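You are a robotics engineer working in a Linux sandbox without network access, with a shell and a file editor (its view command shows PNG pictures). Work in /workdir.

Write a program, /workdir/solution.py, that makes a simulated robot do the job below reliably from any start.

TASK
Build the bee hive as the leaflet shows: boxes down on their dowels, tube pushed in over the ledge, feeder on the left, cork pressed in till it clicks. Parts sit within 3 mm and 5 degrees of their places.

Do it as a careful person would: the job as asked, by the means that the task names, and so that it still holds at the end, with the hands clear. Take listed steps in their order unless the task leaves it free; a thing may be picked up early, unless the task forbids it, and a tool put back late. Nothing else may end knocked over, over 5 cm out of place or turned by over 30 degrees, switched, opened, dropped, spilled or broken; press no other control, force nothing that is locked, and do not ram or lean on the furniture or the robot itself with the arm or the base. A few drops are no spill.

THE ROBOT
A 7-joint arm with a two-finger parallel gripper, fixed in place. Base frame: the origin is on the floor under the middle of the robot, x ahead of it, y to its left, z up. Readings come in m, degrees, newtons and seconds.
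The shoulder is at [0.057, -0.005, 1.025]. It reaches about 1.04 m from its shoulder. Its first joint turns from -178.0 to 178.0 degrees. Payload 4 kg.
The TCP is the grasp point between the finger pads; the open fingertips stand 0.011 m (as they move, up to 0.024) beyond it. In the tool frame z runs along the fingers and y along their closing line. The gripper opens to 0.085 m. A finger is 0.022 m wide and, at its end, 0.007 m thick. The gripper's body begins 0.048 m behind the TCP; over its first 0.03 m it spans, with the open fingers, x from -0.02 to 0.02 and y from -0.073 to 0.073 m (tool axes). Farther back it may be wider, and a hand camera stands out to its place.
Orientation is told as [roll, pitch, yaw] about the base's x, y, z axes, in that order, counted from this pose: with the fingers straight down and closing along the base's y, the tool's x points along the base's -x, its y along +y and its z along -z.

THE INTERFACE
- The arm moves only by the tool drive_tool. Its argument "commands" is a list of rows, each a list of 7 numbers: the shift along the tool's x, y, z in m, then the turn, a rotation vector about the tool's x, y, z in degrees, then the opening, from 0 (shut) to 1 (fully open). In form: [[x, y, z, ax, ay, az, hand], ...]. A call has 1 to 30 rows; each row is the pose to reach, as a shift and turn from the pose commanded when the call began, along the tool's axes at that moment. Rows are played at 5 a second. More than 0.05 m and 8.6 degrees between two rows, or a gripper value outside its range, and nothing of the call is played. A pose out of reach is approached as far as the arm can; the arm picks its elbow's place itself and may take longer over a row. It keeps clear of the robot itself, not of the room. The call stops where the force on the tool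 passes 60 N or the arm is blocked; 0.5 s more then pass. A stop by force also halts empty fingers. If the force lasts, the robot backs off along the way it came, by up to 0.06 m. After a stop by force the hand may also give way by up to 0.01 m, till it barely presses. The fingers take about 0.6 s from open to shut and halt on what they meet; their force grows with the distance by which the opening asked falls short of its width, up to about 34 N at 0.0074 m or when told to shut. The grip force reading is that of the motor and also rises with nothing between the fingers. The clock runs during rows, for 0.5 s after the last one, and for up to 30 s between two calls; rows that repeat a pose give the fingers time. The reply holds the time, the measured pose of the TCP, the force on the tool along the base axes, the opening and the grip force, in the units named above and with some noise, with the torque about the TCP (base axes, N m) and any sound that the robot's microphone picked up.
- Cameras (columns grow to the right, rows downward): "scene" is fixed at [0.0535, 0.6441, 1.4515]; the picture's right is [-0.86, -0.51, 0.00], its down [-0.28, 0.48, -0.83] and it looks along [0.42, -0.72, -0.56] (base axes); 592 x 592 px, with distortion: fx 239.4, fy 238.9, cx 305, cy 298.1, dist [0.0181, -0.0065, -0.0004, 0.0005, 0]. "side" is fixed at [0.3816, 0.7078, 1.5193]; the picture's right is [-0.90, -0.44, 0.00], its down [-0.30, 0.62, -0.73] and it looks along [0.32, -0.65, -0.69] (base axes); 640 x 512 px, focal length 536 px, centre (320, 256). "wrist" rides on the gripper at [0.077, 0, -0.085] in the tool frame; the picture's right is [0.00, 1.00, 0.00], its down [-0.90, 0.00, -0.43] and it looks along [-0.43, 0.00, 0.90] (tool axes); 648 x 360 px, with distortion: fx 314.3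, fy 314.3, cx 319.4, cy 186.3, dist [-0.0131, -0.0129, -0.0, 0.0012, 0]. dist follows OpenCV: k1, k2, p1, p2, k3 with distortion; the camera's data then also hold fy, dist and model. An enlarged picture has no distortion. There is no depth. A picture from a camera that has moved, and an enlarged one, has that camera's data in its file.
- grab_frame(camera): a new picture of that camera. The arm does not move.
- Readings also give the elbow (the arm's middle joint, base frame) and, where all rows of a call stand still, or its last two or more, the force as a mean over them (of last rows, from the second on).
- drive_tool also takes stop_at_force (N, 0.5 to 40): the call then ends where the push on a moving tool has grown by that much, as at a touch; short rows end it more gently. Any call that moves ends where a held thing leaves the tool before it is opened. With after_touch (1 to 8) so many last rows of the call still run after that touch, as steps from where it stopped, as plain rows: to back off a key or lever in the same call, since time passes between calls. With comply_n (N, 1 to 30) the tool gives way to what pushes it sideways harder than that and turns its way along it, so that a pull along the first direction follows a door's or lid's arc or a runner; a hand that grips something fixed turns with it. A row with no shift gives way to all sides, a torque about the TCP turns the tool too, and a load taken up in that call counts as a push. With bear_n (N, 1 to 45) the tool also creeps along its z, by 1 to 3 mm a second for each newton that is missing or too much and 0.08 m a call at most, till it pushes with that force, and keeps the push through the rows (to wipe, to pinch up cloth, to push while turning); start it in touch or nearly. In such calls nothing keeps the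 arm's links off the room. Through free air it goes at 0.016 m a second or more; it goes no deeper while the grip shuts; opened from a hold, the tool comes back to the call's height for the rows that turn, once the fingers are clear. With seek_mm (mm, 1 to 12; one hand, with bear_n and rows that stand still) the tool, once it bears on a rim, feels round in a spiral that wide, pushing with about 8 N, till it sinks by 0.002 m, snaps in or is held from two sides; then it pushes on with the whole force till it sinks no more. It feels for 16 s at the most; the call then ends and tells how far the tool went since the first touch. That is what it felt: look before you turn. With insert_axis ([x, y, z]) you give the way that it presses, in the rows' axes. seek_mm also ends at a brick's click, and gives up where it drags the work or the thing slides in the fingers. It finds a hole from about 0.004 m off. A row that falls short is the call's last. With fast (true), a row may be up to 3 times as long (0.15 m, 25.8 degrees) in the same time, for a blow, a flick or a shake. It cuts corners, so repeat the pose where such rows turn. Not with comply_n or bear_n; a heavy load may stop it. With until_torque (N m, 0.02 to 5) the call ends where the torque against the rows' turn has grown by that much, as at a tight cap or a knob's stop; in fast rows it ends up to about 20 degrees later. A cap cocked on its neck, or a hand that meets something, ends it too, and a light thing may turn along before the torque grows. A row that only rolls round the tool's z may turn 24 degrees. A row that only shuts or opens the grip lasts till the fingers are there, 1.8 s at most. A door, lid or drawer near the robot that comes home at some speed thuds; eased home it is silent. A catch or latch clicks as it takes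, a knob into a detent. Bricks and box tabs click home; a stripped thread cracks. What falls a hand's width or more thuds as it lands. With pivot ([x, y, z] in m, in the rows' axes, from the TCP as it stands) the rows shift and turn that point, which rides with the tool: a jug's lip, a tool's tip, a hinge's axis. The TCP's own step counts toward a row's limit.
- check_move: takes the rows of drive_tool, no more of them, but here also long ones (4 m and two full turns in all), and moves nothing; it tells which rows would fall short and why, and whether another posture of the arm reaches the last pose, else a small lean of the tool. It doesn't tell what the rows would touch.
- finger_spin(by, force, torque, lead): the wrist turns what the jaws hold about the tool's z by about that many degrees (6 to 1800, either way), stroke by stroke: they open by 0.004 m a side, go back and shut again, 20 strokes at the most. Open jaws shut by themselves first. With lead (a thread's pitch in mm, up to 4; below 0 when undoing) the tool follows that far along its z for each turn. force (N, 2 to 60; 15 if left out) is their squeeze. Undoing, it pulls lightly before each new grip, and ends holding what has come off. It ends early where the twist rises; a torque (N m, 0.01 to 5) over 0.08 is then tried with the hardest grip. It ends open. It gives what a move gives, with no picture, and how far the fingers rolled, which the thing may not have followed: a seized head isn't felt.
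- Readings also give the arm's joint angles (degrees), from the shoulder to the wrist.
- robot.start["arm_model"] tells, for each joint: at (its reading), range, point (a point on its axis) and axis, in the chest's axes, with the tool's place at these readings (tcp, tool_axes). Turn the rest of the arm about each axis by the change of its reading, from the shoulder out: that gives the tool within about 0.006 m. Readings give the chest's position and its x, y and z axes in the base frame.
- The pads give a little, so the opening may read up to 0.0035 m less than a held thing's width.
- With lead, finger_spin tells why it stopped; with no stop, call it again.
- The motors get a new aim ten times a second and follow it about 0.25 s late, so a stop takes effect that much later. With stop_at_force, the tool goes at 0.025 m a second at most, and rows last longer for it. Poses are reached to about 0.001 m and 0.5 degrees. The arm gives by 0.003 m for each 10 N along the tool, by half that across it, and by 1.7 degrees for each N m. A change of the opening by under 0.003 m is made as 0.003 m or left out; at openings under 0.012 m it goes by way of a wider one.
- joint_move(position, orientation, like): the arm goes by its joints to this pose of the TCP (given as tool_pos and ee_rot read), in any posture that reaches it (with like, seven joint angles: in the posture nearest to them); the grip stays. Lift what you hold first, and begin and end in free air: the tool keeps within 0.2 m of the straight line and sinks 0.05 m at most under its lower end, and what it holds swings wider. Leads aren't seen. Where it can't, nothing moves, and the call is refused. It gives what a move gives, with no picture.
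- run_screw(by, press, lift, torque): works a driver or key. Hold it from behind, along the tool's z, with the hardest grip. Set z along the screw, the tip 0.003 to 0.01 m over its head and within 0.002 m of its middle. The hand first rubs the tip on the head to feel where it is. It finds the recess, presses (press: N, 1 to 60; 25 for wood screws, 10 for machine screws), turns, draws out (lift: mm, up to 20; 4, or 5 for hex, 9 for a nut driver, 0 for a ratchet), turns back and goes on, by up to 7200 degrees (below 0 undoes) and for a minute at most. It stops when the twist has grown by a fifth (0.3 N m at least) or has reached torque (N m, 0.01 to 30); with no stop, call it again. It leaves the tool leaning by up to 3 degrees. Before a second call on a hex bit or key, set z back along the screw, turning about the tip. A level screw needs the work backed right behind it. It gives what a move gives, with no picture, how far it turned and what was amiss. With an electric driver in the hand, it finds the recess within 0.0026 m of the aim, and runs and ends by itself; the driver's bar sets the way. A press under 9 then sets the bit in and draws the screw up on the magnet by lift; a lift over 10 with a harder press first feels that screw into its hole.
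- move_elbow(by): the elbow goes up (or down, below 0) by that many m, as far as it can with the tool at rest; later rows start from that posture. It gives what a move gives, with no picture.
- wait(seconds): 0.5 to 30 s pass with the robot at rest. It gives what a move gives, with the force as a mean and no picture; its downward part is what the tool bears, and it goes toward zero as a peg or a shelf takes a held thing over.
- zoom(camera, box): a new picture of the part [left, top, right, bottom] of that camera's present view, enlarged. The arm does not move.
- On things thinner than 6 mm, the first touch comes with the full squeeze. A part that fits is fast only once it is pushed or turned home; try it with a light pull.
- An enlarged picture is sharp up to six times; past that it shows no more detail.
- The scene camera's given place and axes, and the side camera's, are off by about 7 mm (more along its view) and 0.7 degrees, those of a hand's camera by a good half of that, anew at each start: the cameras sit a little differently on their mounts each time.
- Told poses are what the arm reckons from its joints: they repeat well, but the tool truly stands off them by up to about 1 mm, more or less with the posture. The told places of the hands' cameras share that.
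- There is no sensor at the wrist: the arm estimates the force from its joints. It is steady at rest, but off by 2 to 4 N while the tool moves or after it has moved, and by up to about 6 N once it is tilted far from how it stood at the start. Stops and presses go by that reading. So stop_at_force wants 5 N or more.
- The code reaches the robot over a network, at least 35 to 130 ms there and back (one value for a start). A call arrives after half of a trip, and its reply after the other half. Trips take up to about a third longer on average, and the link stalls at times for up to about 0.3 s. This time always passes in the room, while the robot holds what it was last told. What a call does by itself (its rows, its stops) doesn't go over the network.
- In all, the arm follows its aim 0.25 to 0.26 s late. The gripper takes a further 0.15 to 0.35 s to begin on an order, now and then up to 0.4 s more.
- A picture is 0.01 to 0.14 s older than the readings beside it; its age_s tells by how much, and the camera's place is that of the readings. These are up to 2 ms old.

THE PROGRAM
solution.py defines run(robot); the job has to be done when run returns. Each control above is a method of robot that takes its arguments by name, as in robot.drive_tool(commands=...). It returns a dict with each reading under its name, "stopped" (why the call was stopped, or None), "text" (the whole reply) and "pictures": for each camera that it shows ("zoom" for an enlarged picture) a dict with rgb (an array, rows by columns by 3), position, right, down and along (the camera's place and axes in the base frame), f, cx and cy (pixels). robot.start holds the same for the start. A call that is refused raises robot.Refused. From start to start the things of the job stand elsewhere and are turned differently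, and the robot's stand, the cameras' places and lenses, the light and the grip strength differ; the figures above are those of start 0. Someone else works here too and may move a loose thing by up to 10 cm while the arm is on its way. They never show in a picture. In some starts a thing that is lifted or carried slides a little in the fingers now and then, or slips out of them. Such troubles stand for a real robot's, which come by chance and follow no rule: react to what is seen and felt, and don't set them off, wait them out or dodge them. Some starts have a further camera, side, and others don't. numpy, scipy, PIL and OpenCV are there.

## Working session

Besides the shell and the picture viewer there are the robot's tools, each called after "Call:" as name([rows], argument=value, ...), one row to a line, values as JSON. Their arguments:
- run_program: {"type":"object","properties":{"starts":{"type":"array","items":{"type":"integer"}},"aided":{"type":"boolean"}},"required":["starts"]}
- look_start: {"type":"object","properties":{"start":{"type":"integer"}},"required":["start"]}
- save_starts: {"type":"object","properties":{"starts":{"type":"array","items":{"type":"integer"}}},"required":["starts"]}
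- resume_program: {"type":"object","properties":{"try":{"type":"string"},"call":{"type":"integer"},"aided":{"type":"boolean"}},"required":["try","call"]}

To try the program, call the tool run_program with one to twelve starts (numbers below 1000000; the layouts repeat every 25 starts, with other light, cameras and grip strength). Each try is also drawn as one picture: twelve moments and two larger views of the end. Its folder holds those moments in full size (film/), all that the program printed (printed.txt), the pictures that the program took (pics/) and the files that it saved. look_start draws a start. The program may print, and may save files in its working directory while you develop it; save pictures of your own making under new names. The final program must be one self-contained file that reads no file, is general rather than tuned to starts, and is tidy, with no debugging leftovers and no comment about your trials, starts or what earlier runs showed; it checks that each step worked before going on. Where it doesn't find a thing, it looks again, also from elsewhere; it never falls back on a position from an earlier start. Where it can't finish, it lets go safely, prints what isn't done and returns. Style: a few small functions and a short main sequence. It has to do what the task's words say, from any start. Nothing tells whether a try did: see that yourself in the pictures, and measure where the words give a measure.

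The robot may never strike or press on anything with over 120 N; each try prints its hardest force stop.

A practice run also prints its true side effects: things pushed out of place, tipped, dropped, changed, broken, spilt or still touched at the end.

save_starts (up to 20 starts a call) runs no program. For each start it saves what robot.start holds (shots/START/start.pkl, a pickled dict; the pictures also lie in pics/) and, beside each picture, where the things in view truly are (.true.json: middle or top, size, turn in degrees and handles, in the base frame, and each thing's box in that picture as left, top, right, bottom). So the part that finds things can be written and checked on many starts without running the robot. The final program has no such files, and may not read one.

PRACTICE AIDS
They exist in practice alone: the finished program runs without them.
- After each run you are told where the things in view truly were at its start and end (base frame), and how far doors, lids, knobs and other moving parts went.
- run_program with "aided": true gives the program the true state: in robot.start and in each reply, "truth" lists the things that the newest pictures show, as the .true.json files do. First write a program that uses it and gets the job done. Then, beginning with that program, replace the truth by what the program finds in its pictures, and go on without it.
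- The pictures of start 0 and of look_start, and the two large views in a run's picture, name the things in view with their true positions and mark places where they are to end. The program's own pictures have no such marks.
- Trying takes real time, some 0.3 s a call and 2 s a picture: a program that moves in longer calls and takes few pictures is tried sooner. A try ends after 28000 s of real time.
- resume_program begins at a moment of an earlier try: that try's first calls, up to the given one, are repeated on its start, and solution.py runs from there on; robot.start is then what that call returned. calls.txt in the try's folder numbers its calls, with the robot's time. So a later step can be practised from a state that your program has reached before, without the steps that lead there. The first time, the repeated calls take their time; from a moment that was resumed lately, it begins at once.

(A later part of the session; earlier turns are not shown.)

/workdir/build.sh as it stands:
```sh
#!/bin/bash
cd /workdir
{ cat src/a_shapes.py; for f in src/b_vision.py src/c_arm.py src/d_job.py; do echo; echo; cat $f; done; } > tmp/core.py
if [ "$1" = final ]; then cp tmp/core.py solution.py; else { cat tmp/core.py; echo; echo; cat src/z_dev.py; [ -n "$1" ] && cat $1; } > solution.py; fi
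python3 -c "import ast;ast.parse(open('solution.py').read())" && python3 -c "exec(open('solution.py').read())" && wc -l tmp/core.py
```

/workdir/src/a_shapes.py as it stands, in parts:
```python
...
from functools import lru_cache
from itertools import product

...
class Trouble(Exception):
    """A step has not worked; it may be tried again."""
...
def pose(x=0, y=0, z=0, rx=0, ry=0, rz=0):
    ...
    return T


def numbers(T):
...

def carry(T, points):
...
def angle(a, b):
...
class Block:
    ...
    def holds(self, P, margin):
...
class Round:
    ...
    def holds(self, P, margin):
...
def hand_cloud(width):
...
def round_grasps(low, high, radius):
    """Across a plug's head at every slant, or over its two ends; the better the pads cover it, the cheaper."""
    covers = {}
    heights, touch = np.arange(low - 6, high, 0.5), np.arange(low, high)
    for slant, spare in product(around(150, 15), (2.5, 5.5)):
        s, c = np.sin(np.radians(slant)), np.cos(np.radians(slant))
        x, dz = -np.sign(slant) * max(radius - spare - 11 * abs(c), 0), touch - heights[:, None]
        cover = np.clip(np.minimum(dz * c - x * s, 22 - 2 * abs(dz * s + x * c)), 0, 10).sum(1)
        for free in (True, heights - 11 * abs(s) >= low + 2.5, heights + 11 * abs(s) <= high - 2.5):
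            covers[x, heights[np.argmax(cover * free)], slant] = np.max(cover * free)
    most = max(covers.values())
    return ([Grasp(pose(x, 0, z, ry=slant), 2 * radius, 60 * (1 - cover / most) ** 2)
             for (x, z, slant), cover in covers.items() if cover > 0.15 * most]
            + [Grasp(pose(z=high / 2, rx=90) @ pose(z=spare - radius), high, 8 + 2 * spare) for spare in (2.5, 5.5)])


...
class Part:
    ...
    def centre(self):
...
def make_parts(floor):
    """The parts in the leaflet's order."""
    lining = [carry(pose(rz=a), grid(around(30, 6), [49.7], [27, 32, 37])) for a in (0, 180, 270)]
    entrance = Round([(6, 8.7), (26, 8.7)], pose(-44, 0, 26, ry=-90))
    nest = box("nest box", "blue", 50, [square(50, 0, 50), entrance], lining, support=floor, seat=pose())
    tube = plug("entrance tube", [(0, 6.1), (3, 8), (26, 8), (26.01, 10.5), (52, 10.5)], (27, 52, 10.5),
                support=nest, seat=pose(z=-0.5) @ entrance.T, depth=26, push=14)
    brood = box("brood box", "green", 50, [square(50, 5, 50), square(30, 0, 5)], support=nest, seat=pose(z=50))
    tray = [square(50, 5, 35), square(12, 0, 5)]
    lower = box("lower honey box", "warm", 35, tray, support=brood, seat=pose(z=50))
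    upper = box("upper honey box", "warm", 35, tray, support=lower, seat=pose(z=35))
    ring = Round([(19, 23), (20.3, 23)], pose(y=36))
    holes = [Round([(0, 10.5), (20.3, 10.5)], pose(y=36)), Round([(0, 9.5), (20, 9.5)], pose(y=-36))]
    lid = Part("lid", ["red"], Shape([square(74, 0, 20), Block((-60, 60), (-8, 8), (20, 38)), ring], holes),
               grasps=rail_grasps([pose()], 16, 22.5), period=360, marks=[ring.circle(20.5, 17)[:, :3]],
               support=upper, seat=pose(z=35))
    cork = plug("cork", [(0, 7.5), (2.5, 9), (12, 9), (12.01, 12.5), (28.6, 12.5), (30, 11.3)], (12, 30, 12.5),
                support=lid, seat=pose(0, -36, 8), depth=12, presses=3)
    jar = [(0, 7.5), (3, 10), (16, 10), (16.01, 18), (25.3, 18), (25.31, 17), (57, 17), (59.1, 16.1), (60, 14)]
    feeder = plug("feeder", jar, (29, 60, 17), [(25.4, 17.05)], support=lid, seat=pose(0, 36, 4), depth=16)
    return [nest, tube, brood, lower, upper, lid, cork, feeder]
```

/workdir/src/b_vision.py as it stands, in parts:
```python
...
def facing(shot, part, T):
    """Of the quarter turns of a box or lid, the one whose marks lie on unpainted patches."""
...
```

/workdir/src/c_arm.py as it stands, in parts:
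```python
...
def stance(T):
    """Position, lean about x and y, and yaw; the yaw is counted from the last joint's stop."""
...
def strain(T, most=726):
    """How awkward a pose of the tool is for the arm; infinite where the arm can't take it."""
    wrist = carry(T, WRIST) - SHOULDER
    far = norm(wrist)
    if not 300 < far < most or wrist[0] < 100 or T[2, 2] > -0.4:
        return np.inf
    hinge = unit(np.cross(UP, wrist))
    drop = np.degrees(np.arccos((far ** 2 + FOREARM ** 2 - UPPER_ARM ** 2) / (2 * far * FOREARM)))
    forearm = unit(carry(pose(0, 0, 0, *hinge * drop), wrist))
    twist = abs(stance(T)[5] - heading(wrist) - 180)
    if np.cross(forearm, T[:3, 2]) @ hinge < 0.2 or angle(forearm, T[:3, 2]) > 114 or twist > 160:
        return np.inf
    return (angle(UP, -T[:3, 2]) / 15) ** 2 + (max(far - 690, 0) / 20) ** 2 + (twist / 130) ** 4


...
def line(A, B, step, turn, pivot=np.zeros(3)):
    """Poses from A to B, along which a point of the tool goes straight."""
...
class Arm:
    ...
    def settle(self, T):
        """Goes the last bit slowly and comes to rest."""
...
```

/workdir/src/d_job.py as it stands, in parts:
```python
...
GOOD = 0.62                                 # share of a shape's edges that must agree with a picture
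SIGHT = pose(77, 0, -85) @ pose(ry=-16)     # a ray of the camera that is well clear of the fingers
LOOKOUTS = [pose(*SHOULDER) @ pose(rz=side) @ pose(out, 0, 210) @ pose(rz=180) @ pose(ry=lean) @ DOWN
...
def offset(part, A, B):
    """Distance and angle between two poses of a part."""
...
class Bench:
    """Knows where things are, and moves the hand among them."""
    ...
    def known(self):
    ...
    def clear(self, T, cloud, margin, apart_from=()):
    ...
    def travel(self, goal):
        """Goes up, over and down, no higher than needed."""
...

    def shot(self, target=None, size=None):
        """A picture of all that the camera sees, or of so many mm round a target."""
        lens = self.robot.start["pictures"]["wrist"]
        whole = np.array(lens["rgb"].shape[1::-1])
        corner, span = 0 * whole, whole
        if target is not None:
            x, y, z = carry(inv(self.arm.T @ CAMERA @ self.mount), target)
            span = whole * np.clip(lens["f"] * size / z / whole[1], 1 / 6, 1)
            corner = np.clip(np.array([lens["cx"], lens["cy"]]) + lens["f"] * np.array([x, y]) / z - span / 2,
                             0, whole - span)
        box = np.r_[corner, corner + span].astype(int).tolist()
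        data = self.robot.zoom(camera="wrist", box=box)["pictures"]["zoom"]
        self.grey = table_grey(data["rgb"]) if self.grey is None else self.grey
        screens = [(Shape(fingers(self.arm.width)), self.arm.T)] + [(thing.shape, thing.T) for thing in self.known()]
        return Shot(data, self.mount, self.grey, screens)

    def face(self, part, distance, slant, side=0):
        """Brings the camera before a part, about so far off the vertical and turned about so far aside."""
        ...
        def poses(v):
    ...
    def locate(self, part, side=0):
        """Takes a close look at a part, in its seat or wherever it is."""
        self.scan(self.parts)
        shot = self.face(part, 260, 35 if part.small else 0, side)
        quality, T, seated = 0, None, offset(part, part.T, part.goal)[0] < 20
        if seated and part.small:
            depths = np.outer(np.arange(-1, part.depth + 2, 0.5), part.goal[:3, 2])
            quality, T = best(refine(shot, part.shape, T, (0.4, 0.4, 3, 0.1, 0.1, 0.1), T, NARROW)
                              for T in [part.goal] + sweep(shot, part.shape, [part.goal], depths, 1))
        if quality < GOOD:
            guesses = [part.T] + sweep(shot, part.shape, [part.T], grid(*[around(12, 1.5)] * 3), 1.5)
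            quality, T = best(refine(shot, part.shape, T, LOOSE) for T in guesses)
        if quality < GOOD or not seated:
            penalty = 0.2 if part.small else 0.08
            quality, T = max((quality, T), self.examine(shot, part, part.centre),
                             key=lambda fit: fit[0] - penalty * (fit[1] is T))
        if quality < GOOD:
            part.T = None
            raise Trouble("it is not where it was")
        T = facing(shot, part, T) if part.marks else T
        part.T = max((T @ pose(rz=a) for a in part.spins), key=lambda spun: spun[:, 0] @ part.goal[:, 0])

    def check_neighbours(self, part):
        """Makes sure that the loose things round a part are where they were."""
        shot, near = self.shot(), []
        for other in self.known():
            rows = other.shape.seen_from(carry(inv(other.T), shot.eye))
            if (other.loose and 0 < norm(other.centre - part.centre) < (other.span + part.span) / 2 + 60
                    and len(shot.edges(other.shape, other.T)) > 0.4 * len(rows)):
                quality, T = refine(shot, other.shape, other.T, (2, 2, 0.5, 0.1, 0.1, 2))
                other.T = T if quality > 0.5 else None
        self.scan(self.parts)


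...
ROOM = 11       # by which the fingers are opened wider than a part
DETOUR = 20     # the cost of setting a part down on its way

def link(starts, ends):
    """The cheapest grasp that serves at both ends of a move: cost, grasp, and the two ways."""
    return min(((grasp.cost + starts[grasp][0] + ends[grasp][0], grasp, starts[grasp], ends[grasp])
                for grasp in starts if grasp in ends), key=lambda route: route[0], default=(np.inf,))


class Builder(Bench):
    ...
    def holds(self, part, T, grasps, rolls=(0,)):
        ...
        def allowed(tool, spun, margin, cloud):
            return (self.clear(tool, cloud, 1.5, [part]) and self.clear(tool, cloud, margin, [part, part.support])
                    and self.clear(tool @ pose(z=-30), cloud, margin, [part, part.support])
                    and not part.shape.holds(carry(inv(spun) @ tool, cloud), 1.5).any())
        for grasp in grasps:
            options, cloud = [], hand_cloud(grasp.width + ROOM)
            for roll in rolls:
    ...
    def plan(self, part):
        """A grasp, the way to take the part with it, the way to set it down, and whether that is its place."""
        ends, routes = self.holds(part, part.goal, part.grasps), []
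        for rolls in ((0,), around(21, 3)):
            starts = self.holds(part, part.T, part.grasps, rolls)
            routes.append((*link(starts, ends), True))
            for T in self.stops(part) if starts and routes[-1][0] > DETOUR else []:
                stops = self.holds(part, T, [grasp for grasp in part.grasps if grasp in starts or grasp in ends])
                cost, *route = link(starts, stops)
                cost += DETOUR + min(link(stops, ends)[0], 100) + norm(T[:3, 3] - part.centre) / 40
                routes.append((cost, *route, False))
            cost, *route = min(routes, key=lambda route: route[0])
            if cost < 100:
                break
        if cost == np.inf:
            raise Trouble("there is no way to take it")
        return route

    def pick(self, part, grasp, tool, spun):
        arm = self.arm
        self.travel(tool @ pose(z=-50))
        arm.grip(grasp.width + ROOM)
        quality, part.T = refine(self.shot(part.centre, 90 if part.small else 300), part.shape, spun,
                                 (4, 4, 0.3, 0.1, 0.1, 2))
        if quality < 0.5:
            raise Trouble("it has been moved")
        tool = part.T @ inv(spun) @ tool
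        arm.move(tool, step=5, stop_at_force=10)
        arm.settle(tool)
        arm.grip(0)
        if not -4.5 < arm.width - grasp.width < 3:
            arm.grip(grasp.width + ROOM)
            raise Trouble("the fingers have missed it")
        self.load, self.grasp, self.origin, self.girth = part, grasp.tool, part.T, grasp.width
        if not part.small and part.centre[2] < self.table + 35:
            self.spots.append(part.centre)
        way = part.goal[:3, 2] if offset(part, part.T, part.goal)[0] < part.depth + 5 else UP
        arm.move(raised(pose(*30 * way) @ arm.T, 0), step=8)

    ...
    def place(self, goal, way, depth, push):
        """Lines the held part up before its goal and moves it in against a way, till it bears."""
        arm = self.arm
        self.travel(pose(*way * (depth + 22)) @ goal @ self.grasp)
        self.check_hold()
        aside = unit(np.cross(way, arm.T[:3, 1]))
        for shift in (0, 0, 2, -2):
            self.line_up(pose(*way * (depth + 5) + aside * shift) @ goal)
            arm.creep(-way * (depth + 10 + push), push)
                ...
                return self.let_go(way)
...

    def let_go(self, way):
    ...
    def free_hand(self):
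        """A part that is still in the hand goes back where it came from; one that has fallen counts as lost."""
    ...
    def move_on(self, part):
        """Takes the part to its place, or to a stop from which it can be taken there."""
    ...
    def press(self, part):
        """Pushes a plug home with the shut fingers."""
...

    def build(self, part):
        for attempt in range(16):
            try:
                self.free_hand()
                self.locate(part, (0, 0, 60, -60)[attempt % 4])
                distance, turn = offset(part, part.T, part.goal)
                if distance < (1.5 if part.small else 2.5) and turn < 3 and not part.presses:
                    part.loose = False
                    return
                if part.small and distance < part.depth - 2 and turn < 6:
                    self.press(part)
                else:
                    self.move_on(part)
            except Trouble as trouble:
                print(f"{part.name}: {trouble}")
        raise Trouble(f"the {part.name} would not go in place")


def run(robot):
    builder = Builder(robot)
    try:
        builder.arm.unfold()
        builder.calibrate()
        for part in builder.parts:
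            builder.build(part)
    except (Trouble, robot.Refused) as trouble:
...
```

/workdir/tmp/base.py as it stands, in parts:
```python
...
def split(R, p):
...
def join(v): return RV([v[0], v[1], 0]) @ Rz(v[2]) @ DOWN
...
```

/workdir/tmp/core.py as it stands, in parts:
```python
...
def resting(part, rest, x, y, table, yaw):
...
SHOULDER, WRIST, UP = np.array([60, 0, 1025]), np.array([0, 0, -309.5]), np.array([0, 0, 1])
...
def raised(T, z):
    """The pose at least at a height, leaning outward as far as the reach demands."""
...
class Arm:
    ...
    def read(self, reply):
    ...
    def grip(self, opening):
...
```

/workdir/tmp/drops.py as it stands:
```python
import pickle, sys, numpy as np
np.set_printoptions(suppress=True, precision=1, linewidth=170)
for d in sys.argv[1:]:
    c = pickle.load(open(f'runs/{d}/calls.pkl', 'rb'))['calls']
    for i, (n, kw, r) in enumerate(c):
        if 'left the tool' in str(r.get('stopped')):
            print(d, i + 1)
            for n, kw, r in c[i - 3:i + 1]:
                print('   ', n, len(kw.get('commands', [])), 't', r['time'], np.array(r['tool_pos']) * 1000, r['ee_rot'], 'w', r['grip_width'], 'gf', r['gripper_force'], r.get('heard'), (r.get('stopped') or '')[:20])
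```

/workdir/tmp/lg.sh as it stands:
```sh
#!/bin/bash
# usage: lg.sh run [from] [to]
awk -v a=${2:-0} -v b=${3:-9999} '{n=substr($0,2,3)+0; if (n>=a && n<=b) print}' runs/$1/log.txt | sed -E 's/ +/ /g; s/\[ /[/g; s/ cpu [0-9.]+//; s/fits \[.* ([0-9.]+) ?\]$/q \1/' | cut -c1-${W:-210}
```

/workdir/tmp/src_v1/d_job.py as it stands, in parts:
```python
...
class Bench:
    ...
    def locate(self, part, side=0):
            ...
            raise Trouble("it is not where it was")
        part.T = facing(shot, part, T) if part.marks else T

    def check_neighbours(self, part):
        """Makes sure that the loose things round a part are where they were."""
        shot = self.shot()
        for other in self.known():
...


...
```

```bash
cd /workdir && python3 - <<'E'
s = open('src/a_shapes.py').read()
s = s.replace('''        for free in (True, heights - 11 * abs(s) >= low + 2.5, heights + 11 * abs(s) <= high - 2.5):
''', '''        lowest, highest = heights - 11 * abs(s), heights + 11 * abs(s)
        for free in (lowest >= low - 6, lowest >= low + 2.5, (lowest >= low - 6) & (highest <= high - 2.5)):
''').replace("(29, 60, 17)", "(33, 60, 17)")
open('src/a_shapes.py', 'w').write(s)
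s = open('src/d_job.py').read()
s = s.replace('''        ends, routes = self.holds(part, part.goal, part.grasps), []
''', '''        across = [grasp for grasp in part.grasps if abs(grasp.tool[2, 1]) < 0.5]
        ends, routes = self.holds(part, part.goal, across), []
''').replace("shot, near = self.shot(), []", "shot = self.shot()")
open('src/d_job.py', 'w').write(s)
E
cat > tmp/plansim.py <<'E'
"""Offline planner check with true places and a perfect arm."""
import sys, json, time, pickle
exec(open('/workdir/tmp/core.py').read())
np.set_printoptions(suppress=True, precision=1, linewidth=170)
class F:
    start = dict(tool_pos=[.55, 0, 1.23], ee_rot=[0, 35, 180], grip_width=.085)
class A(Arm):
    def play(self, poses, **o):
        for T in poses:
            far = norm(carry(T, WRIST) - SHOULDER); self.worst = max(self.worst, far)
        self.T = poses[-1]; self.width = self.opening if self.opening or not self.want else self.want
        return dict(stopped=None)
def setup(k, rng=None):
    b = Builder(F); b.arm = A(F); b.arm.worst = 0; b.arm.want = 0; b.shot = lambda *a: None
    tr = json.load(open(f'/workdir/shots/{k}/pics/000_scene.true.json'))['things']
    ys = sorted([t for t in tr if t['name'].startswith('yellow')], key=lambda t: -t['centre'][0])
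    get = lambda n: [t for t in tr if t['name'].startswith(n)][0]
    for p, t in zip(b.parts, [get('blue'), get('bamboo'), get('green'), *ys, get('red'), get('cork'), get('syrup')]):
        c = np.array(t['centre']) * 1000; lying = p.name == 'entrance tube' or t['tilt'] > 45
        yaw = t['yaw'] + (270 if p.name == 'entrance tube' else 90)
        if p.name == 'feeder' and lying: yaw = {9: 90, 20: 200}.get(k, yaw)
        p.T = resting(p, p.rests[1] if lying else p.rests[0], *c[:2], 740, yaw)
    fl = pickle.load(open('/workdir/tmp/floors.pkl', 'rb'))[k]
    b.floor.T = pose(*fl[:2], 770)
    b.leaflet.T = pose(fl[0] + 260, fl[1] + 280, 741, rz=-88) @ pose(rx=60)
    for t in tr:
        if t['name'] == 'feeder block': b.block.T = pose(*np.array(t['centre'][:2]) * 1000, 740, rz=t['yaw'])
    return b
def move(b, p):
    out = []
    for _ in range(5):
        try:
            t0 = time.time()
            b.face(p, 260, 35 if p.small else 0)
            g, s, e, final = b.plan(p)
            b.travel(s[1] @ pose(z=-50)); b.arm.grip(g.width + ROOM); b.arm.move(s[1]); b.arm.want = b.girth = g.width; b.arm.grip(0)
            b.load, b.grasp = p, g.tool
            if not p.small: b.spots.append(p.centre)
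            b.arm.move(raised(b.arm.T, b.arm.T[2, 3] + 30))
            goal = e[2]; way, depth = (goal[:3, 2], p.depth) if final else (UP, 0)
            b.travel(pose(*way * (depth + 22)) @ goal @ g.tool); b.arm.move(goal @ g.tool); b.let_go(way); b.arm.want = 0
            out.append('%s %.0f+%.0f+%.0f%s%s' % (p.name[:4], g.cost, s[0], e[0], '' if final else ' VIA%.0f' % angle(goal[:3, 2], UP), ' (%.0fs)' % (time.time() - t0) if time.time() - t0 > 10 else ''))
            if final:
                b.face(p, 260, 35 if p.small else 0)
                if p.presses: b.press(p)
                break
        except Trouble as t:
            out.append('%s FAIL %s' % (p.name, t)); p.T = p.goal; b.load = None; b.arm.T = Arm(F).T; break
    else: out.append('LOOP')
    p.loose = False
    return ', '.join(out)
def simulate(b, tag):
    print(tag, ', '.join(move(b, p) for p in b.parts), '| worst %.0f' % b.arm.worst, flush=True)
def dropped(seed):
    rng = np.random.default_rng(seed); b = setup(seed % 25); i = rng.choice([1, 6, 6, 6, 7])
    for p in b.parts[:i]:
        if not p.small: b.spots.append(p.centre)
        p.T = p.goal; p.loose = False
    p = b.parts[i]; Fl = b.floor.T[:3, 3]
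    while True:
        xy = Fl[:2] + rng.uniform([-190, -60], [200, 450]) * (1 if rng.random() < .6 else .45)
        rest = p.rests[1 if i == 1 else rng.choice([0, 1, 1, 1, 2])]; yaw = rng.uniform(0, 360)
        Ts = [resting(p, rest, *xy, z, yaw) for z in (740, 750, 769) + ((960,) if i > 1 else ())]
        Ts = [T for T in Ts if b.clear(pose(z=.5) @ T, np.vstack([p.shape.points, p.shape.middle]), 0, [p])]
        if Ts and (Ts[0][2, 3] < 760 + 60 * (rest[2, 2] < -.5) or not b.clear(pose(z=-3) @ Ts[0], p.shape.points, 0, [p])):
            p.T = Ts[0]
            if not (abs(p.centre - Fl)[:2] < 70).all() or p.centre[2] > 900: break
    print(seed, (p.centre - Fl).round(), 'tilt %.0f yaw %.0f' % (angle(p.T[:3, 2], UP), yaw), move(b, p), flush=True)
if __name__ == '__main__':
    for k in sys.argv[1:]:
        if k[0] == 'd': dropped(int(k[1:]))
        else: simulate(setup(int(k)), k)
E
./build.sh && (OMP_NUM_THREADS=1 timeout 560 python3 tmp/plansim.py 0 3 9 17 20 > tmp/ps1.txt 2>&1 & OMP_NUM_THREADS=1 timeout 400 python3 tmp/plansim.py $(seq -f d%g 0 30) > tmp/ps2.txt 2>&1; wait); cat tmp/ps1.txt tmp/ps2.txt
```

```text
991 tmp/core.py
0 nest 0+0+0, entr 10+0+0, broo 0+2+0, lowe 0+8+6, uppe 0+0+0, lid 0+3+0, cork 10+0+0, feed 2+8+8 | worst 727
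3 nest 0+0+1, entr 10+0+0, broo 0+5+0, lowe 0+1+1, uppe 0+0+0, lid 0+7+0, cork 10+0+0, feed 0+2+2 | worst 729
9 nest 0+0+0, entr 10+0+0, broo 0+0+0, lowe 0+0+0, uppe 0+0+0, lid 0+1+0, cork 10+0+0, feed 13+5+2 VIA90, feed 5+18+18 | worst 727
17 nest 0+0+0, entr 10+0+0, broo 0+0+0, lowe 0+1+1, uppe 0+0+0, lid 0+53+4, cork 10+0+0, feed 0+0+0 | worst 728
20 nest 0+0+0, entr 10+0+0, broo 0+2+2, lowe 0+8+5, uppe 0+0+0, lid 0+3+0, cork 10+0+0, feed 5+8+32 | worst 726
0 [-85. -39. 208.] tilt 90 yaw 293 feed 5+20+18
1 [ 81.   6. 202.] tilt 90 yaw 112 cork 19+12+4 VIA90, cork 35+8+32
2 [-74. 355. -12.] tilt 90 yaw 216 feed 7+0+0 VIA90, feed 5+18+18 (11s)
3 [-98. 349.   0.] tilt 0 yaw 34 feed 0+0+0
4 [  9. 438. -15.] tilt 180 yaw 219 cork 31+33+10 VIA90, cork 18+12+2 VIA90, cork 35+8+32
5 [125. 203. -15.] tilt 180 yaw 19 cork 30+9+33 VIA90, cork 0+6+0 VIA90 (15s), cork 35+8+32
6 [-56. 128. -18.] tilt 90 yaw 355 cork FAIL there is no free way
7 [160. 336. -12.] tilt 90 yaw 108 feed 9+16+2 VIA90 (10s), feed 5+18+18
8 [88. 46. -8.] tilt 90 yaw 313 cork FAIL there is no way to take it
9 [-35. 111. -15.] tilt 180 yaw 258 cork 30+8+33 VIA90, cork 0+0+1 VIA90, cork 34+33+8
10 [-109.  363.  -15.] tilt 180 yaw 185 cork 31+32+12 VIA90, cork 35+9+32
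11 [  5. 247. -20.] tilt 90 yaw 53 entr 13+8+0 VIA90, entr 10+0+0
12 [179.  37. -18.] tilt 90 yaw 126 cork FAIL there is no free way
13 [144. 354.   0.] tilt 180 yaw 28 feed 6+32+9 VIA90 (12s), feed 6+3+2 VIA90, feed 5+18+18
14 [-22. 134. -20.] tilt 90 yaw 231 entr 10+0+0
15 [128. 116. -12.] tilt 90 yaw 206 feed 7+3+0 VIA90, feed 5+18+18
16 [-82. 174. -15.] tilt 180 yaw 289 cork 30+8+33 VIA90, cork 0+1+0 VIA90, cork 35+9+32
17 [-127.  224.  -15.] tilt 180 yaw 77 cork 30+8+33 VIA90, cork 35+8+32 (11s)
18 [90. 83. -2.] tilt 90 yaw 349 feed 19+63+0 VIA90, feed 5+8+32
19 [171.  80. -18.] tilt 90 yaw 112 cork 29+22+33 VIA0, cork 10+0+0
20 [ 60.  78. 208.] tilt 90 yaw 26 feed 6+2+3 VIA90, feed 5+19+18
21 [ 46. 302. -18.] tilt 90 yaw 227 cork 0+0+0 VIA90, cork 35+8+32
22 [ 88. 168. -15.] tilt 0 yaw 200 cork 21+2+2
23 [143.  43. -20.] tilt 90 yaw 258 entr 13+2+0 VIA90, entr 10+0+0
24 [-32. 233. -18.] tilt 90 yaw 203 cork 0+0+0 VIA90, cork 34+33+8
25 [-190.   50.  -15.] tilt 0 yaw 1 cork 10+0+0
26 [ 24. 263.   0.] tilt 180 yaw 63 feed 6+33+8 VIA90, feed 7+0+4 VIA90, feed 5+18+19
27 [118. -55. -20.] tilt 90 yaw 106 entr 39+177+2 VIA90, entr 10+0+0
28 [155. 331. -15.] tilt 180 yaw 18 cork 30+14+33 VIA90, cork 5+14+0 VIA90, cork 35+8+32
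29 [  7. 205.   0.] tilt 0 yaw 47 feed 0+0+0
30 [148. 106. -20.] tilt 90 yaw 144 entr 39+20+2 VIA90, entr 10+0+0
```

```bash
cd /workdir && cat > tmp/dbg.py <<'E'
exec(open('/workdir/tmp/plansim.py').read().split("if __name__")[0])
_t = Bench.travel
def travel(self, goal):
    try: return _t(self, goal)
    except Trouble:
        print('from', stance(self.arm.T), 'to', stance(goal), 'load', self.load and self.load.name, 'floor', self.floor.T[:3, 3])
        cloud = hand_cloud(round(self.arm.width))
        for z in (950, 1100, 1250):
            stops = [self.arm.T, raised(self.arm.T, z), raised(goal, z), goal]
            for i, (A, B, m) in enumerate(zip(stops[1:], stops[2:], (18, 0))):
                bad = [(stance(T), [t.name for t in self.known() if t.shape.holds(carry(inv(t.T) @ T, cloud), m).any()]) for T in line(A, B, 12, 5) if not self.clear(T, cloud, m)]
                print(z, i, len(bad), bad[:1], bad[-1:])
        raise
Bench.travel = travel
dropped(6); dropped(12)
E
python3 tmp/dbg.py
```

```text
from [547.  189.7 910.2 -14.3  12.6 228.6] to [519.9 152.8 816.   -0.    0.  175.5] load None floor [571.  25. 770.]
950 0 7 [(array([533.4, 171.3, 950. ,  -7.1,   6.3, 202. ]), ['lid'])] [(array([519.9, 152.8, 950. ,  -0. ,   0. , 175.5]), ['upper honey box', 'lid'])]
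950 1 12 [(array([519.9, 152.8, 938.8,  -0. ,   0. , 175.5]), ['lid'])] [(array([519.9, 152.8, 816. ,  -0. ,   0. , 175.5]), ['brood box', 'lower honey box'])]
1100 0 0 [] []
1100 1 12 [(array([519.9, 152.8, 946.2,  -0. ,   0. , 175.5]), ['lid'])] [(array([519.9, 152.8, 816. ,  -0. ,   0. , 175.5]), ['brood box', 'lower honey box'])]
1250 0 0 [] []
1250 1 12 [(array([519.9, 152.8, 945. ,  -0. ,   0. , 175.5]), ['lid'])] [(array([519.9, 152.8, 816. ,  -0. ,   0. , 175.5]), ['brood box', 'lower honey box'])]
6 [-56. 128. -18.] tilt 90 yaw 355 cork FAIL there is no free way
from [651.7 302.7 901.3 -36.3 -35.8 134.6] to [727.9 240.1 788.8 -48.6 -35.2 126. ] load None floor [589. 148. 770.]
950 0 7 [(array([677.1, 281.8, 950. , -40.4, -35.6, 131.7]), ['lid'])] [(array([727.9, 240.1, 950. , -48.6, -35.2, 126. ]), ['upper honey box', 'lid'])]
950 1 14 [(array([727.9, 240.1, 938.5, -48.6, -35.2, 126. ]), ['lid'])] [(array([727.9, 240.1, 788.8, -48.6, -35.2, 126. ]), ['nest box', 'brood box'])]
1100 0 0 [] []
1100 1 14 [(array([727.9, 240.1, 944.4, -48.6, -35.2, 126. ]), ['lid'])] [(array([727.9, 240.1, 788.8, -48.6, -35.2, 126. ]), ['nest box', 'brood box'])]
1250 0 0 [] []
1250 1 15 [(array([727.9, 240.1, 954.3, -48.1, -39.7, 121.8]), ['lid'])] [(array([727.9, 240.1, 788.8, -48.6, -35.2, 126. ]), ['nest box', 'brood box'])]
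12 [179.  37. -18.] tilt 90 yaw 126 cork FAIL there is no free way
```

```bash
cd /workdir && python3 - <<'E'
s = open('src/d_job.py').read()
s = s.replace('''        self.travel(tool @ pose(z=-50))
        arm.grip(grasp.width + ROOM)
''', '''        arm.grip(grasp.width + ROOM)
        self.travel(tool @ pose(z=-50))
''')
s = s.replace('''            return (self.clear(tool, cloud, 1.5, [part]) and self.clear(tool, cloud, margin, [part, part.support])
                    and self.clear(tool @ pose(z=-30), cloud, margin, [part, part.support])
                    and not part.shape.holds(carry(inv(spun) @ tool, cloud), 1.5).any())
''', '''            return (self.clear(tool, cloud, 1.5, [part])
                    and not part.shape.holds(carry(inv(spun) @ tool, cloud), 1.5).any()
                    and all(self.clear(pose(z=up) @ tool @ pose(z=-back), cloud, margin, [part, part.support])
                            for up, back in ((0, 0), (0, 25), (0, 50), (70, 0), (70, 50), (140, 25))))
''')
s = s.replace('''def link(starts, ends):
    """The cheapest grasp that serves at both ends of a move: cost, grasp, and the two ways."""
    return min(((grasp.cost + starts''', '''def link(starts, ends, care):
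    """The cheapest grasp that serves at both ends of a move: cost, grasp, and the two ways."""
    return min(((care * grasp.cost + starts''')
s = s.replace("link(starts, ends), True", "link(starts, ends, 2), True").replace("link(starts, stops)", "link(starts, stops, 1)").replace("min(link(stops, ends)[0], 100)", "min(link(stops, ends, 2)[0], 120)")
s = s.replace("routes[-1][0] > DETOUR", "routes[-1][0] > 2 * DETOUR").replace("if cost < 100:", "if cost < 150:")
open('src/d_job.py', 'w').write(s)
s = open('src/c_arm.py').read()
s = s.replace("T[2, 2] > -0.4", "T[2, 2] > -0.48")
open('src/c_arm.py', 'w').write(s)
s = open('tmp/plansim.py').read()
s = s.replace("b.travel(s[1] @ pose(z=-50)); b.arm.grip(g.width + ROOM);", "b.arm.grip(g.width + ROOM); b.travel(s[1] @ pose(z=-50));")
open('tmp/plansim.py', 'w').write(s)
E
./build.sh && (OMP_NUM_THREADS=1 timeout 400 python3 tmp/plansim.py $(seq -f d%g 0 2 50) > tmp/ps1.txt 2>&1 & OMP_NUM_THREADS=1 timeout 400 python3 tmp/plansim.py $(seq -f d%g 1 2 50) > tmp/ps2.txt 2>&1; wait); cat tmp/ps1.txt tmp/ps2.txt | grep -v -E "^[0-9]+ \[.*\] tilt [0-9]+ yaw [0-9]+ (feed|entr)[^F]*$" | sed -E 's/ +/ /g; s/cork //g; s/ \([0-9]+s\)//g'
```

```text
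992 tmp/core.py
4 [ 9. 438. -15.] tilt 180 yaw 219 31+33+10 VIA90, 11+8+8 VIA90, 4+8+2 VIA90, 11+8+33 VIA0, 10+0+0
6 [-56. 128. -18.] tilt 90 yaw 355 0+4+0 VIA90, 11+8+33 VIA0, 10+0+0
8 [88. 46. -8.] tilt 90 yaw 313 FAIL there is no way to take it
10 [-109. 363. -15.] tilt 180 yaw 185 31+32+12 VIA90, 13+20+18 VIA0, 10+0+0
12 [179. 37. -18.] tilt 90 yaw 126 7+32+8 VIA0, 10+0+0
16 [-82. 174. -15.] tilt 180 yaw 289 30+8+33 VIA90, 0+1+0 VIA90, 7+33+8 VIA0, 10+0+0
22 [ 88. 168. -15.] tilt 0 yaw 200 21+2+2
24 [-32. 233. -18.] tilt 90 yaw 203 0+0+0 VIA90, 7+33+8 VIA0, 10+0+0
28 [155. 331. -15.] tilt 180 yaw 18 30+14+33 VIA90, 5+14+0 VIA90, 13+20+18 VIA0, 10+0+0
36 [-35. 396. -15.] tilt 0 yaw 246 10+0+0
38 [-42. 138. -18.] tilt 90 yaw 336 0+7+0 VIA90, 7+33+8 VIA0, 10+0+0
40 [ 80. 420. -18.] tilt 90 yaw 249 13+22+18 VIA0, 10+0+0
44 [-40. 66. 205.] tilt 0 yaw 58 10+0+0
1 [ 81. 6. 202.] tilt 90 yaw 112 19+12+4 VIA90, 34+33+8
5 [125. 203. -15.] tilt 180 yaw 19 31+33+9 VIA90, 0+6+0 VIA90, 11+12+33 VIA0, 10+0+0
9 [-35. 111. -15.] tilt 180 yaw 258 30+8+33 VIA90, 0+0+1 VIA90, 7+33+8 VIA0, 10+0+0
17 [-127. 224. -15.] tilt 180 yaw 77 30+8+33 VIA90, 7+34+8 VIA0, 10+0+0
19 [171. 80. -18.] tilt 90 yaw 112 29+22+33 VIA0, 10+0+0
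21 [ 46. 302. -18.] tilt 90 yaw 227 0+0+0 VIA90, 11+9+34 VIA0, 10+0+0
25 [-190. 50. -15.] tilt 0 yaw 1 10+0+0
31 [-164. 283. -15.] tilt 180 yaw 244 30+8+33 VIA90, 11+8+33 VIA0, 10+0+0
35 [ -5. 188. -20.] tilt 90 yaw 35 entrance tube FAIL there is no way to take it
41 [-24. 90. -5.] tilt 0 yaw 224 7+8+8 VIA0, 10+0+0
43 [-78. -22. 202.] tilt 90 yaw 211 11+11+33 VIA0, 10+0+0
```

Call:
run_program(starts=[0,9,20], aided=true)

```text
start 0: the program ran to its end; ended at 588 s after 296 calls; force stops 0; side effects: none; picture: runs/016_start0/film.png
truly, at the start (base frame, m): blue nest box middle [0.596, 0.2, 0.77], turned 6.0 degrees; green brood box middle [0.793, 0.2, 0.77], turned 106.0 degrees; yellow honey box middle [0.616, -0.23, 0.763], turned 23.0 degrees; yellow honey box middle [0.908, -0.071, 0.763], turned -13.0 degrees; red hive lid middle [0.601, -0.442, 0.759], turned -73.0 degrees; syrup feeder middle [0.754, 0.426, 0.77], turned -166.0 degrees; bamboo entrance tube middle [0.535, 0.337, 0.75], turned -60.0 degrees; cork middle [0.617, 0.361, 0.755], turned -57.0 degrees
truly, at the end (base frame, m): blue nest box middle [0.67, -0.01, 0.8], turned -90.0 degrees; green brood box middle [0.671, -0.01, 0.85], turned 90.0 degrees; yellow honey box middle [0.671, -0.009, 0.928], turned 90.0 degrees; yellow honey box middle [0.671, -0.01, 0.893], turned -90.0 degrees; red hive lid middle [0.672, -0.009, 0.959], turned -90.0 degrees; syrup feeder middle [0.672, 0.027, 0.974], turned -147.0 degrees; bamboo entrance tube middle [0.599, -0.011, 0.795], turned -89.0 degrees; cork middle [0.672, -0.045, 0.963], turned -85.0 degrees
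upper honey box: it has been moved
built 8 calls 296 time 587.5 cpu 149

start 9: the program ran to its end; ended at 2587 s after 1126 calls; force stops 0; side effects: hive tube on the floor; picture: runs/016_start9/film.png
truly, at the start (base frame, m): blue nest box middle [0.463, 0.307, 0.77], turned -1.0 degrees; green brood box middle [0.666, 0.26, 0.77], turned -104.0 degrees; yellow honey box middle [0.539, -0.175, 0.763], turned -92.0 degrees; yellow honey box middle [0.784, -0.032, 0.763], turned -129.0 degrees; red hive lid middle [0.572, -0.399, 0.759], turned 134.0 degrees; syrup feeder middle [0.705, 0.402, 0.757], turned -151.0 degrees; bamboo entrance tube middle [0.428, 0.455, 0.75], turned -80.0 degrees; cork middle [0.527, 0.462, 0.755], turned 111.0 degrees
truly, at the end (base frame, m): blue nest box middle [0.57, 0.089, 0.8], turned -90.0 degrees; green brood box middle [0.666, 0.26, 0.77], turned -104.0 degrees; yellow honey box middle [0.539, -0.175, 0.763], turned -92.0 degrees; yellow honey box middle [0.784, -0.032, 0.763], turned -129.0 degrees; red hive lid middle [0.572, -0.399, 0.759], turned 134.0 degrees; syrup feeder middle [0.705, 0.402, 0.757], turned -151.0 degrees; bamboo entrance tube middle [0.463, 0.212, 0.026], turned 121.0 degrees; cork middle [0.527, 0.462, 0.755], turned 111.0 degrees
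entrance tube: the arm stopped short (stopped in row 12: the held thing left the tool; the commanded pose is now the measured one)
entrance tube: not found: entrance tube
entrance tube: not found: entrance tube
entrance tube: not found: entrance tube
entrance tube: not found: entrance tube
entrance tube: not found: entrance tube
entrance tube: not found: entrance tube
entrance tube: not found: entrance tube
entrance tube: not found: entrance tube
entrance tube: not found: entrance tube
entrance tube: not found: entrance tube
entrance tube: not found: entrance tube
entrance tube: not found: entrance tube
entrance tube: not found: entrance tube
entrance tube: not found: entrance tube
entrance tube: not found: entrance tube
Stopped: the entrance tube would not go in place
built 1 calls 1126 time 2575.1 cpu 1657

start 20: the program ran to its end; ended at 752 s after 395 calls; force stops 0; side effects: none; picture: runs/016_start20/film.png
truly, at the start (base frame, m): blue nest box middle [0.602, 0.293, 0.77], turned -89.0 degrees; green brood box middle [0.791, 0.291, 0.77], turned 168.0 degrees; yellow honey box middle [0.584, -0.122, 0.763], turned -101.0 degrees; yellow honey box middle [0.913, -0.057, 0.763], turned 66.0 degrees; red hive lid middle [0.607, -0.342, 0.759], turned -84.0 degrees; syrup feeder middle [0.629, 0.461, 0.757], turned 89.0 degrees; bamboo entrance tube middle [0.532, 0.458, 0.75], turned -109.0 degrees; cork middle [0.589, 0.405, 0.755], turned -14.0 degrees
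truly, at the end (base frame, m): blue nest box middle [0.67, 0.09, 0.8], turned -90.0 degrees; green brood box middle [0.67, 0.09, 0.85], turned 90.0 degrees; yellow honey box middle [0.669, 0.091, 0.928], turned -90.0 degrees; yellow honey box middle [0.669, 0.091, 0.893], turned 90.0 degrees; red hive lid middle [0.669, 0.092, 0.959], turned -90.0 degrees; syrup feeder middle [0.629, 0.461, 0.757], turned 89.0 degrees; bamboo entrance tube middle [0.599, 0.09, 0.795], turned -88.0 degrees; cork middle [0.668, 0.056, 0.963], turned -45.0 degrees
Stopped: the cork would not go in place
built 6 calls 395 time 752.0 cpu 150
```

```bash
cd /workdir && tmp/lg.sh 016_start9 60 90 | grep -v -e check_neigh -e recognise | head -8; python3 tmp/drops.py 016_start9; tmp/lg.sh 016_start20 225 300 | grep -v -e check_neigh -e recognise | head -22
```

```text
[61 132] check_hold change [-0.19 -0.19 -0.27 0.01 -0.04 -0.01] off goal [-0.08 0.24 16.66 0.13 -0.03 -0. ] w 20.1 err [0.06 0.43 1.54] yawerr -0.3 tilt 0 q 0.89
[62 139] drive_tool {'stop_at_force': 8} pos [0.5706, 0.1493, 0.8207] F [-0.3, 0.6, -2.8] M [-0.09, 0.08, -0.03] w 0.0201 STOP stopped in row 23: touch as the tool got
[69 148] locate nest box at [570.02 89.76 771.34 -0.12 0.04 -0.43] off goal [-0.13 -0.5 -0.05 -0.12 0.04 -0.09] err [0.04 0.83 1.84] yawerr -0.4 tilt 0 q 0.95
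[72 154] locate entrance tube at [454.7 459.38 751.86 7.25 -89.78 7.25] off goal [-44.27 368.8 74.05 9.65 -0.05 -0.12] err [1.03 0.21 1.86] yawerr -0.8 tilt 15 q 0.95
[73 154] plan entrance tube final True grasp 10 w21 pick 0.0 [415. 453. 768. -0. 0. 189.] place 0.0 [486. 90. 813. -0. 0. 180.] fits []
[82 172] pick width 20.9 fits [0.96]
[84 176] drive_tool {} pos [0.4377, 0.0909, 0.8169] F [0.8, -0.6, -0.6] M [0.03, 0.35, 0.01] w 0.0 STOP stopped in row 12: the held thing left the tool; the commanded pose is now the measured one
[85 177] drive_tool {} pos [0.437, 0.0908, 0.9122] F [-0.2, -0.4, -1.4] M [0.01, 0.03, -0.22] w 0.0 heard: thud
016_start9 84
    drive_tool 3 t 170.4 [414.7 453.3 767.9] [0.4, 0.2, -170.8] w 0.0209 gf 43.5 None 
    drive_tool 4 t 171.9 [415.4 453.6 798.4] [0.3, 0.2, -170.8] w 0.0209 gf 43.1 None 
    drive_tool 1 t 172.9 [414.3 453.  817.6] [0.5, -0.2, -170.7] w 0.0209 gf 42.8 None 
    drive_tool 12 t 175.8 [437.7  90.9 816.9] [-0.5, 0.0, 179.6] w 0.0 gf 34.1 None stopped in row 12: t
[226 439] check_hold change [0.08 0.14 -0.02 0.18 -0.48 0.01] off goal [-0.08 0.26 17.16 1.16 -0.79 179.91] w 24.4 err [1.46 0.18 3.04] yawerr 134.7 tilt 1 q 0.78
[228 441] check_hold change [-0.16 -0.05 -0.01 0.11 -0.33 0. ] off goal [-0.07 0.31 16.68 0.42 0.14 179.89] w 24.4 err [0.34 0.38 2.56] yawerr 134.7 tilt 2 q 0.82
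[229 446] drive_tool {'stop_at_force': 8} pos [0.6671, 0.0543, 0.9885] F [0.5, -0.8, 1.6] M [0.26, -0.03, 0.09] w 0.0244 STOP stopped in row 20: touch as the tool got
[235 454] locate cork at [667.29 56.28 949.5 -0. -1.49 -0.32] off goal [-0.9 2.43 0.63 0.38 -1.81 -0.11] err [-1.08 0.28 0.5 ] yawerr -45.3 tilt 0 q 1.
[240 466] drive_tool {'stop_at_force': 34} pos [0.666, 0.0562, 1.0019] F [-0.1, -0.7, 3.7] M [0.05, 0.36, 0.14] w 0.0 STOP heard: snap | stopped in row 23: touch as the tool got
[246 475] locate cork at [668.68 54.3 947.28 -0.39 0.34 -0.22] off goal [0.51 0.47 -1.59 -0.01 0.01 -0. ] err [0.79 -1.6 -0.72] yawerr -45.2 tilt 0 q 1.
[251 488] drive_tool {'stop_at_force': 8} pos [0.6687, 0.0543, 1.0016] F [0.4, -0.7, 0.7] M [0.24, 0.17, 0.21] w 0.0 STOP stopped in row 17: touch as the tool got
[257 496] locate cork at [667.45 54.57 950.81 -0.39 0.31 -0.22] off goal [-0.74 0.72 1.93 -0.01 -0.02 0. ] err [-0.45 -1.33 2.81] yawerr -45.2 tilt 0 q 0.93
[262 509] drive_tool {'stop_at_force': 8} pos [0.6668, 0.0551, 1.0017] F [0.2, 0.0, 0.6] M [0.1, 0.13, 0.11] w 0.0 STOP stopped in row 21: touch as the tool got
[268 516] locate cork at [667.67 56.25 948.6 -0.05 -1.41 -0.21] off goal [-0.51 2.41 -0.27 0.33 -1.74 -0. ] err [-0.67 0.26 0.59] yawerr -45.2 tilt 0 q 1.
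[273 527] drive_tool {'stop_at_force': 8} pos [0.6658, 0.0564, 1.0021] F [0.4, -0.4, 1.1] M [0.1, 0.17, 0.09] w 0.0 STOP stopped in row 18: touch as the tool got
[279 536] locate cork at [667.42 56.2 948.64 -0.12 -1.57 -0.22] off goal [-0.76 2.37 -0.22 0.27 -1.9 -0. ] err [-0.97 0.23 0.64] yawerr -45.2 tilt 0 q 1.
[284 547] drive_tool {'stop_at_force': 8} pos [0.6661, 0.0563, 1.0017] F [0.3, -0.9, 0.7] M [0.16, 0.32, 0.18] w 0.0 STOP stopped in row 17: touch as the tool got
[290 556] locate cork at [668.65 54.31 946.85 -0.39 0.34 -0.22] off goal [0.48 0.49 -2.02 -0.01 0.01 -0. ] err [0.76 -1.59 -1.15] yawerr -45.2 tilt 0 q 0.98
[295 568] drive_tool {'stop_at_force': 8} pos [0.6692, 0.055, 1.0017] F [0.0, -0.6, 0.7] M [0.18, -0.01, 0.11] w 0.0 STOP stopped in row 16: touch as the tool got
```

```bash
cd /workdir && python3 - <<'E'
import pickle, numpy as np
S = [pickle.load(open(f'shots/{k}/start.pkl', 'rb')) for k in range(25)]
print([k for k in S[0]])
for key in S[0]:
    if 'chest' in key and 'pos' in key or key == 'tool_pos':
        a = np.array([s[key] for s in S]); print(key, a.min(0), a.max(0))
s = open('src/a_shapes.py').read()
s = s.replace("support=nest, seat=pose(z=50))", "support=floor, seat=pose(z=50))").replace("support=brood, seat=pose(z=50))", "support=floor, seat=pose(z=100))")
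s = s.replace("support=lower, seat=pose(z=35))", "support=floor, seat=pose(z=135))").replace("support=upper, seat=pose(z=35))", "support=floor, seat=pose(z=170))")
s = s.replace("from itertools import product", "from itertools import product, takewhile")
open('src/a_shapes.py', 'w').write(s)
s = open('src/d_job.py').read()
a, b = s.index('    def travel('), s.index('    def shot(')
s = s[:a] + '''    def travel(self, goal):
        """Goes up, over and down, no higher than needed; a load stays low for as long as it has room."""
        arm, start = self.arm, self.arm.T
        cloud, pivot, lowest = hand_cloud(round(arm.width)), np.zeros(3), self.table + 170

        def free(T, margin):
            return self.clear(T, cloud, margin) and carry(T, cloud)[:, 2].min() > self.table + min(margin, 10)
        if self.load:
            points = carry(inv(self.grasp), self.load.shape.points)
            cloud, pivot, lowest = np.vstack([cloud, points, points + SAG * UP]), points.mean(0), self.table
            level = line(start, pose(z=min(start[2, 3] - goal[2, 3], 0)) @ goal, 12, 5, pivot)
            level = list(takewhile(lambda T: strain(T) < np.inf and free(T, 10), level))
            start = next((T for T in level[:2:-1] if free(T, 40)), start)
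        for z in max(lowest, min(start[2, 3], goal[2, 3])) + np.arange(0, 420, 10):
            stops = [start, raised(start, z), raised(goal, z), goal]
            if all(free(T, margin) for A, B, margin in zip(stops[1:], stops[2:], (10 if self.load else 18, 0))
                   for T in line(A, B, 12, 5, pivot)):
                for stop in stops:
                    if norm(numbers(inv(arm.T) @ stop)) > 4:
                        arm.move(stop, pivot=pivot)
                return arm.settle(goal)
        raise Trouble("there is no free way")

''' + s[b:]
s = s.replace("SIGHT = pose(77", "SAG = 8                                     # allowance for a load that slides down in the fingers\nSIGHT = pose(77")
s = s.replace("self.travel(pose(*way * (depth + 22)) @ goal @ self.grasp)", "self.travel(pose(*way * (depth + 12 + SAG * way[2])) @ goal @ self.grasp)")
s = s.replace('''        T = facing(shot, part, T) if part.marks else T
        part.T = max((T @ pose(rz=a) for a in part.spins), key=lambda spun: spun[:, 0] @ part.goal[:, 0])
''', '''        part.T = facing(shot, part, T) if part.marks else T
''')
a, b = s.index('    def build('), s.index('def run(')
s = s[:a] + '''    def build(self, part):
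        """Works on a part till a close look shows it in its place."""
        troubles, tolerance = [], 1.5 if part.small else 3
        for attempt in range(20):
            try:
                self.free_hand()
                self.locate(part, (0, 0, 60, -60)[attempt % 4])
                distance, turn = offset(part, part.T, part.goal)
                if distance < tolerance and turn < 3.5 and not part.presses:
                    part.loose = False
                    return
                if part.small and distance < part.depth - 2 and turn < 7:
                    self.press(part)
                    tolerance = 3
                else:
                    self.move_on(part)
            except Trouble as trouble:
                print(f"{part.name}: {trouble}")
                troubles.append(str(trouble))
                if troubles.count(str(trouble)) > 3:
                    break
        raise Trouble(f"the {part.name} would not go in place")


''' + s[b:]
open('src/d_job.py', 'w').write(s)
s = open('tmp/plansim.py').read()
s = s.replace("(depth + 22)", "(depth + 12 + SAG * way[2])")
open('tmp/plansim.py', 'w').write(s)
E
./build.sh && (OMP_NUM_THREADS=1 timeout 500 python3 tmp/plansim.py $(seq 0 2 24) > tmp/ps1.txt 2>&1 & OMP_NUM_THREADS=1 timeout 500 python3 tmp/plansim.py $(seq 1 2 24) > tmp/ps2.txt 2>&1; wait); cat tmp/ps1.txt tmp/ps2.txt | wc -l;  cat tmp/ps1.txt tmp/ps2.txt | grep -e FAIL -e VIA -e Error -e "worst 7[3-9]"
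```

```text
['stopped', 'text', 'time', 'tool_pos', 'ee_rot', 'wrist_force', 'ft_torque', 'grip_width', 'gripper_force', 'joint angles', 'elbow', 'chest position', 'chest axes', 'pictures', 'arm_model']
tool_pos [ 0.3057 -0.3233  0.9933] [0.5266 0.3433 1.1008]
chest position [-2.0000e-04 -2.0000e-04  1.0245e+00] [3.000e-04 1.000e-04 1.025e+00]
1004 tmp/core.py
25
8 nest 0+0+0, entr 10+0+0, broo 0+1+1, lowe 0+2+2, uppe 0+0+0, lid 0+1+1 VIA0, lid 0+3+1, cork 10+0+0, feed 2+8+8 | worst 723
18 nest 0+0+0, entr 10+0+0, broo 0+0+0, lowe 0+2+2, uppe 0+0+0, lid 0+0+1 VIA0, lid 0+0+0, cork 10+0+0, feed 2+8+8 | worst 718
7 nest 0+0+0, entr 10+0+0, broo 0+0+0, lowe 0+0+0, uppe 0+0+0, lid 0+0+1 VIA0, lid 0+0+0, cork 10+0+0, feed 0+2+2 | worst 717
9 nest 0+0+0, entr 10+0+0, broo 0+0+0, lowe 0+0+0, uppe 0+0+0, lid 0+1+0, cork 10+0+0, feed 13+5+2 VIA90, feed 2+32+8 | worst 721
```

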